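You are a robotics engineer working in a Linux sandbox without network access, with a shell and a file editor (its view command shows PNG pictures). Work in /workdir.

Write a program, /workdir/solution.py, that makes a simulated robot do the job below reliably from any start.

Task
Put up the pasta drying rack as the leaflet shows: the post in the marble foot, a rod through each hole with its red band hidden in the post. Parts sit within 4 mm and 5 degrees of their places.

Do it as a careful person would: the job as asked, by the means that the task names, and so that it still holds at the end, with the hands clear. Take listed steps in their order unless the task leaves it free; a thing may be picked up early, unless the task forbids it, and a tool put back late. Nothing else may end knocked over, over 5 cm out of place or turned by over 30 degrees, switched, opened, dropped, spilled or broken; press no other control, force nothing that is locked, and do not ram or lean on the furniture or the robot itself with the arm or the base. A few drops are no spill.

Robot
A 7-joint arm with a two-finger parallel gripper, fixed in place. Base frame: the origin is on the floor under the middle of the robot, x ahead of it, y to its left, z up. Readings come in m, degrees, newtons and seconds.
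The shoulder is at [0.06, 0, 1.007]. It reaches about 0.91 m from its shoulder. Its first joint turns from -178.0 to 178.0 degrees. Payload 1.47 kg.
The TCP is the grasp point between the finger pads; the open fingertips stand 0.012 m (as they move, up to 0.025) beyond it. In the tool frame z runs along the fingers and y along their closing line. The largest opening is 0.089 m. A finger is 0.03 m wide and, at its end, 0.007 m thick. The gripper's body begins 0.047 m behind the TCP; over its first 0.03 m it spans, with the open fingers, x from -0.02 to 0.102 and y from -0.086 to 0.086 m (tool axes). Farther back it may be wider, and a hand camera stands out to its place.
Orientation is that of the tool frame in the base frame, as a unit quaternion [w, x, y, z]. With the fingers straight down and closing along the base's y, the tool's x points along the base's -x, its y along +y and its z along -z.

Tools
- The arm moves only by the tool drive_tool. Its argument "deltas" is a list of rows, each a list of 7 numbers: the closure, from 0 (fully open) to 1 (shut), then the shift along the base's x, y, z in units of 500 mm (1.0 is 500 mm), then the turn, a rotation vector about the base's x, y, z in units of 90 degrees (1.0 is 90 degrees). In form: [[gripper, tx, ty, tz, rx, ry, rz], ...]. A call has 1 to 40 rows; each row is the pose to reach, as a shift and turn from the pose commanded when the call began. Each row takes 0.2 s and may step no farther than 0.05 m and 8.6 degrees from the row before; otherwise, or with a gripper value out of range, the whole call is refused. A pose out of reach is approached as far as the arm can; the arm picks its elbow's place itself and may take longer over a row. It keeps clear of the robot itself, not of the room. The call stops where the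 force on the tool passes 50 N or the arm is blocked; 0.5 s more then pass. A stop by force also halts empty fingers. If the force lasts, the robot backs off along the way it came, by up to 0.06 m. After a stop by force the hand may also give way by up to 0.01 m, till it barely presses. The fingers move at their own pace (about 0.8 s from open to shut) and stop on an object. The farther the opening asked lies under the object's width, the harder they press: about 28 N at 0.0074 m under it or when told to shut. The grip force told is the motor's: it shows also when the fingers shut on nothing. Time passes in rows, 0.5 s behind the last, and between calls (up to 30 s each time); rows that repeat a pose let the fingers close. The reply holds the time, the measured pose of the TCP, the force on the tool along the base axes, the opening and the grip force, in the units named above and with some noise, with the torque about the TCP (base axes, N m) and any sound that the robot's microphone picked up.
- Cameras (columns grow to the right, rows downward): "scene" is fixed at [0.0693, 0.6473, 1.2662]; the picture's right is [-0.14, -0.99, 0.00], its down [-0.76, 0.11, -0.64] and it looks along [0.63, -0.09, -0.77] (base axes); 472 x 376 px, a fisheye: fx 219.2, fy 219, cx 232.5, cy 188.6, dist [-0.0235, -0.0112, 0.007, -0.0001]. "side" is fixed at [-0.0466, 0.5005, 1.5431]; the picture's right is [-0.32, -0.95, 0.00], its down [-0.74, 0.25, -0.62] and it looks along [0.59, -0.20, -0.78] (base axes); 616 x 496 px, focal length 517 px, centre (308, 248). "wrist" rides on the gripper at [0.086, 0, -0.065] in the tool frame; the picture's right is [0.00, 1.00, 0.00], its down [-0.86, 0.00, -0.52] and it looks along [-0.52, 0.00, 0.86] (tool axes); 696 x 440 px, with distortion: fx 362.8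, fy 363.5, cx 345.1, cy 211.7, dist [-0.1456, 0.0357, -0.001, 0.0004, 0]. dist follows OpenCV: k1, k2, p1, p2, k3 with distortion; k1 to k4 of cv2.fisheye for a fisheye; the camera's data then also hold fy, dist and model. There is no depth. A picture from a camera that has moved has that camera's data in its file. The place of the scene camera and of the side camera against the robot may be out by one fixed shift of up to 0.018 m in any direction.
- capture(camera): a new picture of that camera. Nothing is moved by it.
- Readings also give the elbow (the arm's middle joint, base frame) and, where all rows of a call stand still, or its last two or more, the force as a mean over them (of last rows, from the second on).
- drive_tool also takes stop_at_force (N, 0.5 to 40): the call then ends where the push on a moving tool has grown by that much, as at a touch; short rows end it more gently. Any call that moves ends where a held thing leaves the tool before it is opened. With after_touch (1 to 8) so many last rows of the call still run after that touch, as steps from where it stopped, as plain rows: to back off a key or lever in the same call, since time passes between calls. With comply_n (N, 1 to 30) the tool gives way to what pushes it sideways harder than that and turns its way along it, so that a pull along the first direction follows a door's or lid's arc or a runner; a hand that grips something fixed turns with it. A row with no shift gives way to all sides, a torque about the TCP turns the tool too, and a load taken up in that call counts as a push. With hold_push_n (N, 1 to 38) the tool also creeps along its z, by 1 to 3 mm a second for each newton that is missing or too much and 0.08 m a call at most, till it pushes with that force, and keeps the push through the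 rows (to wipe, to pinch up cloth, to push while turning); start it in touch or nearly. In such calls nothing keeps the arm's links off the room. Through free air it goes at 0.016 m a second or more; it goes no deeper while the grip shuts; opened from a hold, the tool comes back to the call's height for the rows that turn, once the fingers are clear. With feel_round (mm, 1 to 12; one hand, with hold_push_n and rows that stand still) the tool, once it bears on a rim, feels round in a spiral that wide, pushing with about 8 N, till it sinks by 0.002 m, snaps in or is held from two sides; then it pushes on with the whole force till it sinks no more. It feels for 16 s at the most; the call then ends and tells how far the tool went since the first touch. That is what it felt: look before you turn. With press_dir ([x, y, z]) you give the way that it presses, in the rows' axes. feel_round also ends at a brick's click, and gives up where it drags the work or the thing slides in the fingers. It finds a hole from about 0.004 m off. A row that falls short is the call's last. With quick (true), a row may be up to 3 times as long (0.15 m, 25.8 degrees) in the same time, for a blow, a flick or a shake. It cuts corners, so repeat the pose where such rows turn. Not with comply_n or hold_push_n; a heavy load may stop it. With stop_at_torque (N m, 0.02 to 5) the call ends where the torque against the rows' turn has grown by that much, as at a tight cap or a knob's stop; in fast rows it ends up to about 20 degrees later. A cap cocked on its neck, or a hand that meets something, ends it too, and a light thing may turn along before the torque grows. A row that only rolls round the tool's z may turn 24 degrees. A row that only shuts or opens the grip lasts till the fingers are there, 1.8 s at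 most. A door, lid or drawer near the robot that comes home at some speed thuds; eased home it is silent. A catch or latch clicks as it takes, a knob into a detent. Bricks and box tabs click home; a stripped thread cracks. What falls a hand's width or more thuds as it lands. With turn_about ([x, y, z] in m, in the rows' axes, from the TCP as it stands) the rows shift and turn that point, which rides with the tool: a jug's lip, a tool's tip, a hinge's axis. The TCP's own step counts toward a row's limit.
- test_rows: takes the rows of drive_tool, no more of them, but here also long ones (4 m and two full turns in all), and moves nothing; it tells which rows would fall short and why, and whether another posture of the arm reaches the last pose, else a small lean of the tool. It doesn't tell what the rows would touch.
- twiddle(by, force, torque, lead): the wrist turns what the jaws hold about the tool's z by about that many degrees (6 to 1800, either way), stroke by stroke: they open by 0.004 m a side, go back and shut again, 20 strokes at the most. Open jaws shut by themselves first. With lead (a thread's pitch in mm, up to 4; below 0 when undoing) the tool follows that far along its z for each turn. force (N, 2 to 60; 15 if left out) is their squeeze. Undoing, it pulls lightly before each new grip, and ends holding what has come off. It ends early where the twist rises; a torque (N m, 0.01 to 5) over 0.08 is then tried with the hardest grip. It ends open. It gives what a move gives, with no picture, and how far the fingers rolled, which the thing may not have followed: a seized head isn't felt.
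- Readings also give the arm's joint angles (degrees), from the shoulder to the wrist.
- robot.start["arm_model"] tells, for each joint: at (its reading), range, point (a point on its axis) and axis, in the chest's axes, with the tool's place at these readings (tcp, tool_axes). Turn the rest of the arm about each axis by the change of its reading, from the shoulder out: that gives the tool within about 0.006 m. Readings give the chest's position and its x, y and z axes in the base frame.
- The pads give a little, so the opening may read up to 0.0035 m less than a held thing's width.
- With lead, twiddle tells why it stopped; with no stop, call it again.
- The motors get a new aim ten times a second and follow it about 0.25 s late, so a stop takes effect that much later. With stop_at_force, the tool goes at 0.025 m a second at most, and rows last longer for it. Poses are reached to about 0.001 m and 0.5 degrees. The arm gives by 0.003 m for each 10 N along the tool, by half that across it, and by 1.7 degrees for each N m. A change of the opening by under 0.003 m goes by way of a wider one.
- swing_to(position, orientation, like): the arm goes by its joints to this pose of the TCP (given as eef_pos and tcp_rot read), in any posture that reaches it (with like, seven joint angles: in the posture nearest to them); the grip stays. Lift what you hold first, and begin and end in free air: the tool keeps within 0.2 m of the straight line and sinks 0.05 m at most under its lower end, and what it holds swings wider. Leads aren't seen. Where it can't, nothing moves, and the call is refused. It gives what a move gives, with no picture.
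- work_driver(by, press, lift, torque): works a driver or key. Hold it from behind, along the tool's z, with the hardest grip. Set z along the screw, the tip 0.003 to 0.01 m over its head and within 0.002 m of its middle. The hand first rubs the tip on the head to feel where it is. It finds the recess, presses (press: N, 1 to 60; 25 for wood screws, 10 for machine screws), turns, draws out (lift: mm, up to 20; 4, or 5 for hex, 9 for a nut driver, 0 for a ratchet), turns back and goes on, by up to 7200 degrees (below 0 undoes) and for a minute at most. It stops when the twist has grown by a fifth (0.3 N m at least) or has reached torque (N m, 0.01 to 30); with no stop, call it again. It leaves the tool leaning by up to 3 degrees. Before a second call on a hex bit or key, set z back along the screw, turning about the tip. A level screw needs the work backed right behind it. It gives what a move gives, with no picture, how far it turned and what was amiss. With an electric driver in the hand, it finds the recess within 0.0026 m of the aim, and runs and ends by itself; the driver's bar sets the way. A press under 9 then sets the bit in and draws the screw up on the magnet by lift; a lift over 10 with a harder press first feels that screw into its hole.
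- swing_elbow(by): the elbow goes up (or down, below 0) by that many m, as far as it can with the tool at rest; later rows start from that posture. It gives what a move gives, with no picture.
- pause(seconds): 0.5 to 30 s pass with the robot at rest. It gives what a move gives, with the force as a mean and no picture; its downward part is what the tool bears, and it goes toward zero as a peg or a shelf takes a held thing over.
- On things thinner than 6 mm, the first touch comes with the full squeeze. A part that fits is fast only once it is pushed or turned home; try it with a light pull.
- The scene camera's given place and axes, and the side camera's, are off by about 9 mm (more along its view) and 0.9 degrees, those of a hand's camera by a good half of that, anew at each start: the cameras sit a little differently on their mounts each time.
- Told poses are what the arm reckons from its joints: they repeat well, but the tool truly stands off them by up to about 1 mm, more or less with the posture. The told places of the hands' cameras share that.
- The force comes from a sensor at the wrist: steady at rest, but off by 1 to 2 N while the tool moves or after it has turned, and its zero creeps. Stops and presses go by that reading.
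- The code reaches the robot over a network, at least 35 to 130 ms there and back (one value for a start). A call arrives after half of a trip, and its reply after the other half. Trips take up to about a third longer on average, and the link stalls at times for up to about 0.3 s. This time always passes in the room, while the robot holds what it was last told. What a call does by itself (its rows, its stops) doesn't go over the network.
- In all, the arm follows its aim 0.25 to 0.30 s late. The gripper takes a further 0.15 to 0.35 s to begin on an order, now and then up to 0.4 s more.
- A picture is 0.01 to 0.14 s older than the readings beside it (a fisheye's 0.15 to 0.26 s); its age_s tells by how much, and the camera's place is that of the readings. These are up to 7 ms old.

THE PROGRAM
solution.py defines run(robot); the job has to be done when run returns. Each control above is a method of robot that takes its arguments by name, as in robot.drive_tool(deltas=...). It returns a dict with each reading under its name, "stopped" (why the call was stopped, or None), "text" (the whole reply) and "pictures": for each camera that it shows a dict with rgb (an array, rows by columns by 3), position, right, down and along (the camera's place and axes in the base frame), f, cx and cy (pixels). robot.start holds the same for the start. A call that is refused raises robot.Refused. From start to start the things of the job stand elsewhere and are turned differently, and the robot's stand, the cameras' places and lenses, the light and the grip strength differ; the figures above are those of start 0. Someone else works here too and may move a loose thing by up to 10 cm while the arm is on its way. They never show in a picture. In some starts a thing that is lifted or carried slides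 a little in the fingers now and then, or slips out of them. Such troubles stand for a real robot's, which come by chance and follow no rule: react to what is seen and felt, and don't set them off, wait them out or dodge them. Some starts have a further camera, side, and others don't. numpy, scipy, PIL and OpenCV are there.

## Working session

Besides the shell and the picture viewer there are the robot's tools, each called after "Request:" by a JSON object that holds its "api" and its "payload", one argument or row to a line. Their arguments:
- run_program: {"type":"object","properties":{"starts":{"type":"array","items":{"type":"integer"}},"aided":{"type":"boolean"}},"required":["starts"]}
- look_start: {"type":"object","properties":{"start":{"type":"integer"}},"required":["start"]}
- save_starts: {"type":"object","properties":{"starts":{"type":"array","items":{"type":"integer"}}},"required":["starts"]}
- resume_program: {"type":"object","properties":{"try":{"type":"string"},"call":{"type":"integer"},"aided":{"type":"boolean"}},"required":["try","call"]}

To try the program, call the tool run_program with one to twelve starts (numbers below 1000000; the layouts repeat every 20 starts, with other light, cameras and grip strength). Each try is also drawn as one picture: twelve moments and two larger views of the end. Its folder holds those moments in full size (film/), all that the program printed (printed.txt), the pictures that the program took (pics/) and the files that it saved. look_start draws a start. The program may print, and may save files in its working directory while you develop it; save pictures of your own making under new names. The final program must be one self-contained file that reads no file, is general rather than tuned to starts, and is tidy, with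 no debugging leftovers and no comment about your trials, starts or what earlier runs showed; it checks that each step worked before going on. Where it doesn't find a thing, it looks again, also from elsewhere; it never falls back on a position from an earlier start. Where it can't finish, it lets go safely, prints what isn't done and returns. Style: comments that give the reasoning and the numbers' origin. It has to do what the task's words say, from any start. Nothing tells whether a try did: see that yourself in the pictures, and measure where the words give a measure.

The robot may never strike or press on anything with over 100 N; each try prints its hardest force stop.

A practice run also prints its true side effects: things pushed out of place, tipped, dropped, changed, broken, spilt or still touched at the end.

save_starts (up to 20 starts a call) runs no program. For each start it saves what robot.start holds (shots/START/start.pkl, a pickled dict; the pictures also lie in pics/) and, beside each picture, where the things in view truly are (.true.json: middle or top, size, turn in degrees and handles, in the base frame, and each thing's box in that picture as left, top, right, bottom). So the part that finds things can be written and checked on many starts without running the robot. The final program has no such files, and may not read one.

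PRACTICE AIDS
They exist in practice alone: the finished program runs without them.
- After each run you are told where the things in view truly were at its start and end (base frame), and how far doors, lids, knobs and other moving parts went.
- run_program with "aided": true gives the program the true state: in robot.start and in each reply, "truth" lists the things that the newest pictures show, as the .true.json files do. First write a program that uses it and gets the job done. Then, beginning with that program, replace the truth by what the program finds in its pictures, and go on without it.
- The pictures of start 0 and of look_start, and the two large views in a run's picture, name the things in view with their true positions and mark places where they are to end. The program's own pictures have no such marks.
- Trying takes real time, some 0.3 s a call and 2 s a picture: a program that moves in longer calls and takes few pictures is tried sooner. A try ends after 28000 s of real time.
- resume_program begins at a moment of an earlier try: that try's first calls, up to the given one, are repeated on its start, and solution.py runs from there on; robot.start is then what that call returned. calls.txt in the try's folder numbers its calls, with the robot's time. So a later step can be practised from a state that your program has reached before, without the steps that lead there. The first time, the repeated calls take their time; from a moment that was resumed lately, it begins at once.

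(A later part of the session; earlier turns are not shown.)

```bash
cd /workdir; ls; ls dev; wc -l dev/p*.py; ls runs | tail -20
```

```text
dev
dev_ctx2
dev_ctx4a
dev_ctx5a
dev_ctx5b
dev_ctx6a
ld.py
pics
runs
shots
solution.py
start0
ba.py
ba2.py
base0.py
build.sh
ed.py
ends.py
faults.py
fits.py
hooks.py
kin0.py
lib.py
mont.py
multi.py
p1_geom.py
p2_edges.py
p3_find.py
p4_arm.py
p5_job.py
p6_work.py
plant.py
resc.py
shifts.py
sim.py
sw.py
t1.py
t10.py
t11.py
t12.py
t13.py
t14.py
t15.py
t16.py
t17.py
t18.py
t19.py
t2.py
t20.py
t21.py
t22.py
t23.py
t3.py
t4.py
t5.py
t6.py
t7.py
t8.py
t9.py
tr.sh
x1.py
x2.py
  117 dev/p1_geom.py
  338 dev/p2_edges.py
  173 dev/p3_find.py
  394 dev/p4_arm.py
  227 dev/p5_job.py
  575 dev/p6_work.py
    9 dev/plant.py
 1833 total
016_start59
016_start60
017_start20
017_start22
017_start25
017_start36
018_start23
018_start24
018_start25
018_start26
018_start28
018_start31
018_start36
018_start38
019_start21
019_start27
019_start29
019_start30
019_start32
019_start33
```

```bash
cd /workdir; cat dev/p6_work.py
```

```text
# ---------------------------------------------------------------- the job
HOVER = 0.06 * Z                # from a grasp up to where the arm may swing
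BACK = Pose(-0.07 * Z)          # the same, along the fingers
POST_GAP, ROD_GAP = 0.050, 0.024    # openings that leave 6 to 7 mm on each side
AT_MOUTH = ROD_HALF + POST_R    # what a rod has still to go when its tip is at the hole
BEFORE = AT_MOUTH + 0.012
SIDES = (0, 180)                # the post fits either way round, and so does a rod
# Where along it and at what tilt a rod may be taken, with a cost. The first grip brings it
# home in one stroke with its tip in view. The others are for a cramped arm, a rod under
# the rack, or one flat on the table. All miss the rest's bars, 0.08 m from the middle.
ROD_GRIPS = {(-0.05, 20): 0, (0.03, 20): 0, (-0.11, 20): 1.2, (-0.105, 32): 2.5,
             (-0.05, 8): 1, (0.03, 8): 0.5, (-0.11, 8): 2.5}
HIDDEN = POST_R - BAND_HALF     # a rod may be this far from home before its band shows
LEAN = 3.0                      # degrees that the post gives in its socket to a light push


def grasp(part, along, tilt, roll=0, end=1):
    """Tool pose that holds a lying part at this point of its axis. The camera is toward
    the part's -z (with end -1, its +z); the fingers lean away from it by tilt, and aside
    by roll. Their tips go 0.006 m past the axis, but stay 0.0015 m over the table. There is
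    no grasp unless 0.005 m of their width gets 0.0015 m past it, and the hand is off the
    table."""
    point, ahead = part.pose(end * along * Z), end * part.pose.R[:, 2]
    point[2] = max(point[2], TABLE_Z + part.shape.radius)
    R = turn(roll * ahead) @ hand_axes(azimuth_of(ahead), tilt + np.degrees(np.arcsin(ahead[2])))
    corner = np.abs(R[2, :2]) @ [0.015, part.shape.radius + 0.013]
    past = min(0.006, (point[2] - corner - TABLE_Z - 0.0015) / max(-R[2, 2], 0.01))
    hold = Pose(point + (past - tip_depth(2 * part.shape.radius)) * R[:, 2], R)
    body = [ball for ball in hand_balls(2 * part.shape.radius) if ball[2] < 0]
    clear = all(hold(ball[:3])[2] - ball[3] > TABLE_Z + 0.003 for ball in body)
    return hold if clear and past + 0.01 * abs(np.tan(np.radians(tilt))) > 0.0015 else None


def rod_in_tool(rod, hold):
    """The pose that a rod has in this grasp, with z toward its tip and x to the hand."""
    held = hold.inv() * rod.pose
    ahead = held.R[:, 2] * -np.sign(held.R[0, 2])
    return Pose(held.p, np.column_stack([np.cross(ahead, Y), -Y, ahead]))


def zigzag(first, last, count):
    """Rows (to go, dip, up) from first to last that go 0.001 m up and down by turns.
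    Each comes twice, to give the arm time to follow."""
    rows = np.column_stack([np.linspace(first, last, count), 0.001 * (-1) ** np.arange(count)])
    return np.repeat(rows, 2, axis=0)


class Job(Bench):
    def __init__(self, robot):
        super().__init__(robot)
        self.way_out = []       # poses by which the hand gets back to free air
        self.origin = None      # where the part in the fingers lay
        self.taken = None       # and its pose in the tool when it was taken
        self.blocked = []       # places of the TCP that the hand didn't get down to
        self.vacated = []       # places on the table that parts have been taken from

    # ------------------------------------------------------------ holding
    def take(self, part, gap=0):
        """Shut the fingers on the part. The pads give by up to 0.0035 m."""
        arm = self.arm
        arm.grip(gap)
        if not -0.004 < arm.gap - 2 * part.shape.radius < 0.002:
            raise Setback("the fingers missed the part")
        self.taken = arm.pose.inv() * part.pose
        arm.load, arm.held, arm.askew = part, self.taken, False
        self.update_room()

    def as_planned(self, hold):
        """Whether the hand is turned about as this grasp needs; the arm's way to any other
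        hasn't been checked."""
        return hold and np.linalg.norm(turn_between(hold.R, self.arm.aim.R)) < 8

    def reach_for(self, part, outside, hold):
        """A fingertip may land on a rest's spine, up to 4 mm short; the pads reach even so."""
        arm = self.arm
        self.way_out, self.origin = [outside], part.pose
        arm.slide(outside.shifted(0.4 * (hold.p - outside.p)), hold, limit=6, step=0.005)
        if np.linalg.norm(arm.pose.p - hold.p) > 0.0045:
            self.blocked.append(hold.p)
            raise Setback("the fingers didn't get down to the part")
        self.take(part)

    def flaws(self, rod, hold):
        """What speaks against a grasp: 1 if 0.004 m of its depth is lacking, and 3 for each
        time that the hand was blocked there."""
        lacking = np.hypot(*rod.pose.inv()(hold(PADS))[:2])
        blocks = sum(np.linalg.norm(hold.p - place) < 0.02 for place in self.blocked)
        return (lacking / 0.004) ** 2 + 3 * blocks

    def pick_up(self, part, hold):
        arm = self.arm
        self.reach_for(part, hold.shifted(HOVER), hold)
        x, y, _ = part.pose((part.shape.low + part.shape.high) / 2 * Z)
        self.vacated.append(lying([x, y, TABLE_Z], azimuth_of(part.pose.R[:, 2])))
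        arm.move(hold.shifted(HOVER), step=0.008)
        self.way_out = []
        self.check_load(arm.look())

    def release(self):
        """Let go, and take the hand back along its fingers."""
        arm = self.arm
        gap = ROD_GAP if arm.load.shape is ROD else POST_GAP + 0.02
        arm.load, self.way_out = None, [arm.aim * BACK]
        arm.grip(gap)
        self.update_room()
        self.withdraw()

    def withdraw(self):
        """Back to free air. A load that is caught would drag the rack, so it is let go."""
        way, self.way_out = self.way_out, []
        if way and not self.arm.slide(*way, limit=7, step=0.005) and self.arm.load:
            self.release()

    def ways_down(self):
        """Ways to lay the held rod where a part has been taken from. It may have sunk by 0 to
        90 degrees. So the hand turns it up by half of that, and comes down backward: its
        longer end then trails on the table, and the rod levels itself."""
        arm = self.arm
        along, up = arm.held.inv()(PADS)[2], np.sign(longer_end(arm.held)[0])
        tilt = np.clip(np.degrees(np.arcsin(arm.held.R[2, 2])), -30, 30)
        balls, ways = np.vstack([arm.balls(), sagging_balls(arm.held, True)]), {}
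        for place, shift, side in product(self.vacated, (-0.03, 0.03), SIDES):
            rod = Part(ROD, place * Pose(shift * Z, turn(X * side)))
            hold, ahead = grasp(rod, along, tilt), -np.sign(along) * rod.pose.R[:, 2]
            raised = hold * about_pads(up * 45)
            way = [raised.shifted(0.21 * Z + 0.12 * ahead), raised.shifted(0.1 * Z + 0.03 * ahead),
                   hold.shifted(0.03 * Z), hold]
            room = self.room.along(way, balls).min()
            if room > 0.005:
                cost = 0.005 / room + 2 * np.linalg.norm(hold.p - arm.aim.p)
                ways[place, shift, side] = (cost, way)
        return ways

    def put_back(self):
        """Lay the load down on a free place. It goes straight down if it is still over its
        own, or if there is no other way."""
        arm = self.arm
        hold = self.origin * arm.held.inv()
        way, limit = [arm.aim.shifted((hold.p[2] - arm.aim.p[2]) * Z)], 5
        if np.linalg.norm(way[0].p - hold.p) > 0.01:
            ways = (self.ways_down() if arm.load.shape is ROD
                    else {"back": (0, [hold.shifted(1.5 * HOVER), hold])})
            choice = arm.travel(ways)
            if choice:
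                way, limit = ways[choice][1], 12    # it takes some 6 N to level a rod
        arm.slide(*way, limit=limit, step=0.005)
        self.release()

    def see_load(self, view, others=()):
        """Fit the load, which may have swung round the pads, sunk or slid lengthwise. Gives
        the share of its outline that agrees."""
        arm, part = self.arm, self.arm.load
        slips = product(range(-21, 22, 3), np.linspace(-0.003, 0.009, 5),
                        np.linspace(-0.008, 0.008, 5))
        guesses = [arm.pose * Pose(sunk * Z) * about_pads(angle) * arm.held * Pose(slid * Z)
                   for angle, sunk, slid in slips]
        # Seen along its axis a rod has no flanks, and would fit anything.
        guesses = [pose for pose in guesses if np.hypot(*pose.inv()(view.camera.p)[:2]) > 0.02]
        refit([view], part, guesses, (2, 1, 3, 1, 3, 0.4), others)
        trace("held", arm.held.inv() * arm.pose.inv() * part.pose, part.seen, part.share, arm.gap)  #DEV
        return part.share

    def check_load(self, view):
        """A small slip is allowed for. After a large one the fit can't be trusted."""
        arm = self.arm
        recognised = self.see_load(view) > 0.6
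        held = arm.pose.inv() * arm.load.pose
        arm.askew = not recognised or abs(turn_between(self.taken.R, held.R)[1]) > 14
        if arm.askew:
            raise Setback("the part sits askew in the fingers")
        arm.held = held

    # ------------------------------------------------------------ the post
    def tenon_pose(self, held, side, lean, inset, depth):
        """Tool pose with the post leaning, so that one corner of its tenon is lowest. That
        corner is inset from the socket's own in both directions, and depth under the rim."""
        toward = np.array([np.sign(held.R[2, 0]), 1, 0])
        corner = toward * [*TENON, 0]
        R = turn(np.cross(Z, toward) * lean)
        post = Pose(corner - inset * toward - depth * Z - R @ (corner - TENON_LEN * Z), R)
        return self.foot.pose * Pose(R=turn(Z * side)) * post * held.inv()

    def post_ways(self, held):
        """Ways into the socket: over it, at its rim, home."""
        stages = (7, 0.004, -0.04), (7, 0.004, 0), (0, 0, TENON_LEN)
        return {side: (0, [self.tenon_pose(held, side, *stage) for stage in stages])
                for side in SIDES}

    def lift_post(self):
        """Take the post near its centre of mass, 0.12 m over the shoulder. The more the
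        fingers lean toward the tenon, the less the hand has to turn up to stand it."""
        arm = self.arm
        if not self.post:
            raise Setback("the post is not to be seen")
        middle = self.post.pose(0.09 * Z)
        heading = azimuth_of(self.post.pose.R[:, 2]) - arm.bearing(middle)
        view = self.look_at(middle, 0.32, 0, heading + np.array([-10, 10, -90, 90]))
        self.post = post = find_post(view)
        if not post:
            raise Setback("the post is no longer where it lay")
        self.update_room()
        trace("post", post.pose(0.117 * Z), post.share)  #DEV
        options = {}
        for along, tilt in product((0.115, 0.09, 0.15), (-35, -25, -15, -5, 5)):
            hold = grasp(post, along, tilt)
            way = hold and [hold.shifted(HOVER), hold]
            if way and self.room.without(post).for_hand(way, POST_GAP) > 0:
                held = hold.inv() * post.pose
                cost = arm.least_cost(self.post_ways(held), laden_balls(POST, held))
                if cost < np.inf:
                    options[along, tilt] = (cost + 30 * abs(along - 0.115), way)
        arm.grip(POST_GAP)
        choice = arm.travel(options)
        if not choice:
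            raise Setback("the post lies where the hand can't take it")
        fit([arm.look()], [post.expect(post.pose, (0.7, 2, 2, 1, 0.5, 0.3))], 12)
        trace("post", post.prior.inv() * post.pose, post.seen, post.share)  #DEV
        hold = grasp(post, *choice)
        if post.share < 0.8 or not self.as_planned(hold):
            raise Setback("the post is no longer where it lay")
        self.pick_up(post, hold)

    def sink_tenon(self, side):
        """Neither tenon nor socket is bevelled. So the tenon goes in corner first, which
        forgives 4 mm, is pushed into the socket's corner, and only then stood upright.
        Says whether it went home."""
        arm, tool = self.arm, partial(self.tenon_pose, self.arm.held, side)

        def depth(lean, inset):
            return (tool(lean, inset, 0).p - arm.pose.p)[2]

        self.way_out = [tool(3, 0.002, -0.01), tool(7, 0.004, -0.04)]
        arm.slide(tool(7, 0.004, -0.025), limit=4, step=0.004)
        if arm.slide(tool(7, 0.004, 0.015), limit=3, step=0.0015):
            raise Setback("the foot isn't under the post")
        touch = depth(7, 0.004)
        if touch < -0.012:
            raise Setback("the post met something before the foot")
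        arm.slide(tool(7, -0.002, touch), limit=10, step=0.001)
        arm.slide(tool(7, -0.002, touch + 0.003), limit=6, step=0.001)
        arm.slide(tool(3, -0.0015, touch + 0.003), tool(0, -0.001, touch + 0.003), limit=10)
        arm.slide(tool(0, 0, depth(0, 0)), limit=10)
        arm.slide(tool(0, 0, touch + TENON_LEN + 0.005), limit=8, step=0.0015)
        trace("touch", touch, "sunk", depth(0, 0), arm.force)  #DEV
        # At the first touch the corner was in by up to 4 mm already.
        return -0.007 < depth(0, 0) - touch - TENON_LEN < 0.003

    def plant_post(self):
        """The grip may roll the post by some degrees, unseen, and the socket forgives
        about two. So each further try turns it a little."""
        arm = self.arm
        side = arm.travel(self.post_ways(arm.held))
        if side is None:
            raise Setback("no clear way to the socket")
        for twist in (0, -2.5, 2.5, -5, 5):
            self.check_load(arm.look())
            if self.sink_tenon(side + twist):
                break
            arm.move(*self.way_out, limit=10, step=0.003)
        else:
            raise Setback("the tenon didn't go into the socket")
        self.seat = self.foot.pose * Pose(R=turn(Z * side))
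        self.post = Part(SHAFT, self.seat)
        self.release()
        self.measure_rack(self.circle_rack(), [])
        if abs(self.post.pose.p[2] - FOOT_TOP) > 0.003:
            raise Setback("the post isn't down on the foot")

    # ------------------------------------------------------------ the rods
    def rod_pose(self, held, k, side, to_go, dip=0, up=0, right=0):
        """Tool pose with the rod on the line of hole k, to_go short of home. With a dip
        (degrees) it slopes down to the far mouth; with one under 0, to the near mouth."""
        mouth = np.sign(dip) * POST_R
        return (self.hole(k, side) * Pose([up, right, mouth], turn(Y * -dip))
                * Pose(-(mouth + to_go) * Z) * held.inv())

    def to_go(self, k, side):
        return -self.hole(k, side).inv()(self.arm.load.pose.p)[2]

    def stroke_end(self, held, k, side):
        """What the rod has still to go when the hand has come within 6 mm of the post."""
        return next(to_go for to_go in np.arange(0, 1, 0.005) if Room([self.post]).for_hand(
            [self.rod_pose(held, k, side, to_go)], ROD_GAP) > 0.006)

    def rod_ways(self, held, k, side, wide=1):
        """Ways into hole k: a pose to look from, the tip before the hole, the stroke's end.
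        The first is up and aside by as much as brings the post out from behind the
        fingers; best to the right, where no lower rod is."""
        sight = wide * np.linalg.norm(held(AT_MOUTH * Z) - self.arm.mount.pose.p)
        tool = partial(self.rod_pose, held, k, side)
        stroke = [tool(BEFORE), tool(self.stroke_end(held, k, side))]
        return {right: (cost, [tool(BEFORE, 0, 0.22 * sight, right * sight), *stroke])
                for cost, right in ((0, 0.4), (0.4, -0.4))}

    def grip_cost(self, k, side, grip):
        """How ill a grip suits hole k: the strain, and 1 more if it takes a second stroke."""
        rod = Part(ROD, lying(REST_Z * Z, 0))
        held = rod_in_tool(rod, grasp(rod, *grip))
        strain = self.arm.least_cost(self.rod_ways(held, k, side), laden_balls(ROD, held))
        return ROD_GRIPS[grip] + strain + (self.stroke_end(held, k, side) > 0)

    def carry_cost(self, k, side, rod):
        """How far round the post the rod has to go, in units of 100 degrees. A long way
        leads over the rack, where a rod that falls is hard to get back."""
        _, aside, beyond = self.hole(k, side).inv()(rod.pose.p)
        return abs(azimuth_of([-beyond, aside])) / 100

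    def ways_up(self, rod):
        """Ways to take a rod by a grip for a hole, if it can be lifted straight up."""
        rack, others, ways = Room(self.rack), self.room.without(rod), {}
        lift = [rod.pose.shifted(0.005 * Z), rod.pose.shifted(HOVER)], load_balls(ROD, Pose())
        if rack.along(*lift).min() < 0.012 or others.along(*lift).min() < -0.002:
            return ways
        for grip, roll, end in product(ROD_GRIPS, (0, -15, 15), (1, -1)):
            hold = grasp(rod, *grip, roll, end)
            way = hold and [hold.shifted(HOVER), hold]
            if way and rack.for_hand(way, ROD_GAP) > 0.012 and others.for_hand(way, ROD_GAP) > 0:
                ways[(*grip, roll, end)] = (abs(roll) / 40 + self.flaws(rod, hold), way)
        return ways

    def lift_rod(self, k):
        """A fallen rod goes first, as it may lie on others. Then, of those handy for this
        hole, the one nearest to the foot, before the rack grows over it."""
        arm = self.arm
        grip_costs = {entry: self.grip_cost(k, *entry) for entry in product(SIDES, ROD_GRIPS)}
        trace("costs", list(grip_costs.values()))  #DEV

        def cost(rod, *grips):
            return min(grip_costs[side, grip] + self.carry_cost(k, side, rod)
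                       for side, grip in product(SIDES, grips))

        arm.grip(ROD_GAP)
        for rod in sorted(self.loose, key=lambda rod: (
                abs(rod.pose.p[2] - REST_Z) + ROD_HALF * abs(rod.pose.R[2, 2]) < 0.008,
                cost(rod, *ROD_GRIPS) + 2 * rod.distance(self.foot.pose.p))):
            options = {grip: (cost(rod, grip[:2]) + flaws, way)
                       for grip, (flaws, way) in self.ways_up(rod).items()
                       if cost(rod, grip[:2]) < np.inf}
            choice = arm.travel(options)
            if choice:
                self.pick_up(rod, self.aim_at(rod, choice))
                return
            self.rescue(rod)
        raise Setback("no rod lies where the hand can take it")

    def aim_at(self, rod, grip):
        """A last look from close by; gives the tool's pose for that grip."""
        guesses = [rod.pose * Pose([up, aside, 0])
                   for up, aside in product((-0.008, 0, 0.008), (-0.005, 0, 0.005))]
        refit([self.arm.look()], rod, guesses, (0.7, 4, 4, 2, 0.5, 0.01), self.rack)
        trace("rod", rod.prior.inv() * rod.pose, rod.pose.p[2], rod.seen, rod.share)  #DEV
        hold = grasp(rod, *grip)
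        self.loose.remove(rod)
        if rod.share < 0.7 or not self.as_planned(hold):
            raise Setback("the rod is no longer where it lay")
        rod.pose = hold * rod_in_tool(rod, hold)
        return hold

    def ways_free(self, rod):
        """Ways to take a rod by any grip, and to draw it to where it has the most room. It
        may rub along what it lies on."""
        room = self.room.without(rod)
        shifts = [HOVER + far * level(azimuth)
                  for far in (0.03, 0.08, 0.15) for azimuth in range(0, 360, 30)]
        rooms = [room.along([rod.pose, rod.pose.shifted(shift)], load_balls(ROD, Pose()))
                 for shift in shifts]
        exits = sorted(((0.02 / r[-1], tuple(shift)) for r, shift in zip(rooms, shifts)
                        if r.min() > min(r[0], 0) - 0.002 and r[-1] > 0.01))
        ways = {}
        for grip in product((-0.11, -0.08, -0.04, 0.04, 0.08), (-30, -10, 10, 30),
                            (0, -25, 25, -50, 50), (1, -1)):
            hold = grasp(rod, *grip)
            for cost, shift in exits[:8] if hold else []:
                way = [hold * BACK, hold, hold.shifted(shift)]
                least = room.for_hand(way, ROD_GAP)
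                if least > 0.003:
                    ways[grip, shift] = (cost + 0.01 / least + self.flaws(rod, hold), way)
                    break
        return ways

    def rescue(self, rod):
        """Lay a rod in the open that has fallen where no grip for a hole fits, if it can be
        got at."""
        arm = self.arm
        choice = arm.travel(self.ways_free(rod))
        if choice:
            hold = self.aim_at(rod, choice[0])
            self.reach_for(rod, hold * BACK, hold)
            self.way_out = [hold.shifted(choice[1])]
            self.withdraw()
            if arm.load:
                self.put_back()
            raise Setback("a rod had to be moved first")

    def push_rod(self, k, side, goal):
        """Slide the held rod along its hole, till it has that much to go; says whether it
        got there. 7 N at the top hole would tip the foot, so the push stops at 4 N.

        The least rubbing drags the loose post into a lean, and a level rod then wedges in
        the slanting hole. So the rod dips as the hole would. Wagging it through the hole's
        1.2 mm of play first lets the tip slip in, and at the end lets the post fall back."""
        arm, tool = self.arm, partial(self.rod_pose, self.arm.held, k, side)
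        start, entry = self.to_go(k, side), []
        if start > AT_MOUTH > goal:
            start = AT_MOUTH - 0.012
            entry = zigzag((AT_MOUTH, 0), (start, 0), 7)
        dip = np.clip(np.degrees((start - goal) / HOLE_Z[k]), -LEAN, LEAN)
        give = HOLE_Z[k] * np.radians(dip)
        stroke = [*entry, (start, 0), (start - give, dip), (goal, dip)]
        arrived = arm.slide(*starmap(tool, stroke), limit=4, step=0.003)
        trace("pushed" if arrived else "JAM", k, self.hole(k, side).inv() * arm.load.pose, (arm.force @ self.hole(k, side).R).round(1))  #DEV
        if not arrived:
            goal = self.to_go(k, side) + give
        arm.slide(tool(goal, dip), *starmap(tool, zigzag((goal, dip), (goal, 0), 5)), tool(goal),
                  step=0.003)
        return arrived

    def sight_hole(self, k, wide):
        """Go to look at hole k, and give the side. Rod and post are measured in one picture,
        so most errors of the arm cancel."""
        arm = self.arm
        choice = arm.travel({
            (side, right): (cost + self.carry_cost(k, side, arm.load), way) for side in SIDES
            for right, (cost, way) in self.rod_ways(arm.held, k, side, wide).items()})
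        if not choice:
            raise Setback("no clear way to the hole")
        view = arm.look()
        self.check_load(view)
        self.measure_post([view])
        trace_fit([view], [self.post, arm.load])  #DEV
        return choice[0]

    def on_line(self, k, within, share):
        """Whether the held rod is seen to point at hole k, or to run through it."""
        arm = self.arm
        recognised = self.see_load(arm.look(), [self.post]) > share
        trace("on line", arm.load.pose.inv()(self.hole(k).p) * 1000)  #DEV
        return recognised and np.hypot(*arm.load.pose.inv()(self.hole(k).p)[:2]) < within

    def thread_rod(self, k):
        """The rod may shift in the fingers at any time, so it is looked at before the push,
        and again before it is let go. One that binds 0.025 m deep or more hangs there
        safely, and can be taken afresh. Else it is drawn back for another try."""
        arm, doubted = self.arm, False
        for wide in (1, 1.3, 1.15, 1):
            side = self.sight_hole(k, wide)
            tool = partial(self.rod_pose, arm.held, k, side)
            self.way_out = [arm.aim]
            arm.move(tool(BEFORE), step=0.012)
            self.way_out = []
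            if self.on_line(k, 0.003, 0.6):
                arm.move(tool(AT_MOUTH + 0.006))
                self.push_rod(k, side, self.stroke_end(arm.held, k, side))
                threaded = self.to_go(k, side) < AT_MOUTH - 0.025
                # Only a short piece shows now, wood against wood. So less agreement has to
                # do, and the look may overrule the feel only once.
                if threaded and not doubted and not self.on_line(k, 0.006, 0.5):
                    threaded, doubted = False, True
                if threaded or not self.push_rod(k, side, BEFORE):
                    self.placed[k] = arm.load
                    self.release()
                    return
            arm.move(tool(BEFORE + 0.01, up=0.03))
        raise Setback("the rod doesn't find its hole")

    def shift_rod(self, k):
        """Take the rod in hole k again and bring it home, or as near as the grip allows.
        A light grip, 3 mm under its width, lets it settle. Where higher rods are in the
        way, the hand comes flat at its end."""
        arm, rod = self.arm, self.placed[k]
        grips = [(along, 20) for along in (0.03, -0.01, -0.055, -0.08, -0.105)]
        options = {}
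        for side, grip in product(SIDES, grips + [(-0.115, 50), (-0.115, 75)]):
            home = self.hole(k, side)
            hold = grasp(rod, *grip, end=np.sign(rod.pose.R[:, 2] @ home.R[:, 2]))
            held = rod_in_tool(rod, hold)
            end = self.stroke_end(held, k, side)
            way = [hold * BACK, hold, self.rod_pose(held, k, side, end)]
            room = self.room.without(rod).for_hand([*way, way[-1] * BACK], ROD_GAP)
            if room > 0.002 and (end == 0 or end + 0.02 < -home.inv()(rod.pose.p)[2]):
                options[side, grip, end] = (0.003 / room + (end > 0) + 10 * end, way)
        arm.grip(ROD_GAP)
        choice = arm.travel(options)
        if not choice:
            raise Setback("the hand can't get at a rod that isn't home")
        (side, _, end), (outside, hold, _) = choice, options[choice][1]
        rod.pose, self.way_out = hold * rod_in_tool(rod, hold), [outside]
        arm.move(hold, limit=4, step=0.004)
        self.take(rod, 2 * ROD_R - 0.003)
        self.push_rod(k, side, end)
        self.release()

    def centre_rod(self, k, within):
        """Look at the rod from the side, and shift it till it is that near to home. The
        place to look from changes, since a wooden floor behind an end can mislead."""
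        for allowed, aside in zip(np.linspace(within, HIDDEN, 5), (-15, 20, -25, 12, -15)):
            view = self.view_rack(azimuth_of(self.hole(k).R[:, 1]),
                                  (aside, 180 + aside, -aside, 180 - aside))
            self.measure_rack([view], [k])
            if k not in self.placed:
                raise Setback("the rod isn't in its hole")
            if abs(self.offset(k)) < allowed:
                return
            self.shift_rod(k)
        raise Setback("a rod doesn't stay in the middle")

    # ------------------------------------------------------------ the whole
    def recover(self, keep_load):
        """After a setback: open fingers that hold nothing, get back to free air, and lay
        the load down unless it sits well and is to be kept."""
        arm = self.arm
        with suppress(Setback):
            arm.rest()
        if not arm.load and arm.opening < ROD_GAP:
            arm.grip(max(arm.gap + 0.012, ROD_GAP))
            self.way_out = self.way_out or [arm.aim.shifted(HOVER / 2)]
        self.withdraw()
        with suppress(Setback):
            if arm.load and not arm.askew:
                self.check_load(arm.look())
        if arm.load and (arm.askew or not keep_load):
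            self.put_back()

    def work(self):
        """Do what is left to do, in the leaflet's order: the post, then the rods from the
        lowest up."""
        arm = self.arm
        self.take_stock()
        if not self.standing:
            if not arm.load:
                self.lift_post()
            self.plant_post()
        for k in HOLES:
            if k not in self.placed:
                if not arm.load:
                    self.lift_rod(k)
                self.thread_rod(k)
                self.centre_rod(k, HIDDEN / 2)      # the other half is for the look's error
                arm.whim = 0
            elif abs(self.offset(k)) > HIDDEN and not arm.load:
                self.centre_rod(k, HIDDEN)
        self.measure_rack(self.circle_rack(), HOLES)
        for k in [k for k in self.placed if abs(self.offset(k)) > HIDDEN]:
            self.centre_rod(k, HIDDEN)
        if self.undone():
            raise Setback("the last look found a fault")

    def undone(self):
        faults = [] if self.standing else ["the post isn't in the foot"]
        for k in HOLES:
            if k not in self.placed:
                faults.append(f"hole {k + 1} has no rod")
            elif abs(self.offset(k)) > HIDDEN:
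                faults.append(f"rod {k + 1} is {1000 * abs(self.offset(k)):.0f} mm off its middle")
        return faults


def run(robot):
    """Work on after each setback, till eight in a row have brought nothing."""
    job = Job(robot)
    fewest, in_a_row = np.inf, 0
    while in_a_row < 8:
        try:
            job.recover(keep_load=in_a_row < 2)     # after that, it is taken another way
            job.work()
            print("The rack is up.")
            return
        except Setback as setback:
            print(f"Setback: {setback}.")
        left = len(job.undone())
        fewest, in_a_row = min(fewest, left), 1 if left < fewest else in_a_row + 1
        job.arm.whim = min(in_a_row - 1, 3)
    with suppress(Setback):
        job.recover(keep_load=False)
    print("Not done: " + "; ".join(job.undone() or ["the last check"]) + ".")
```

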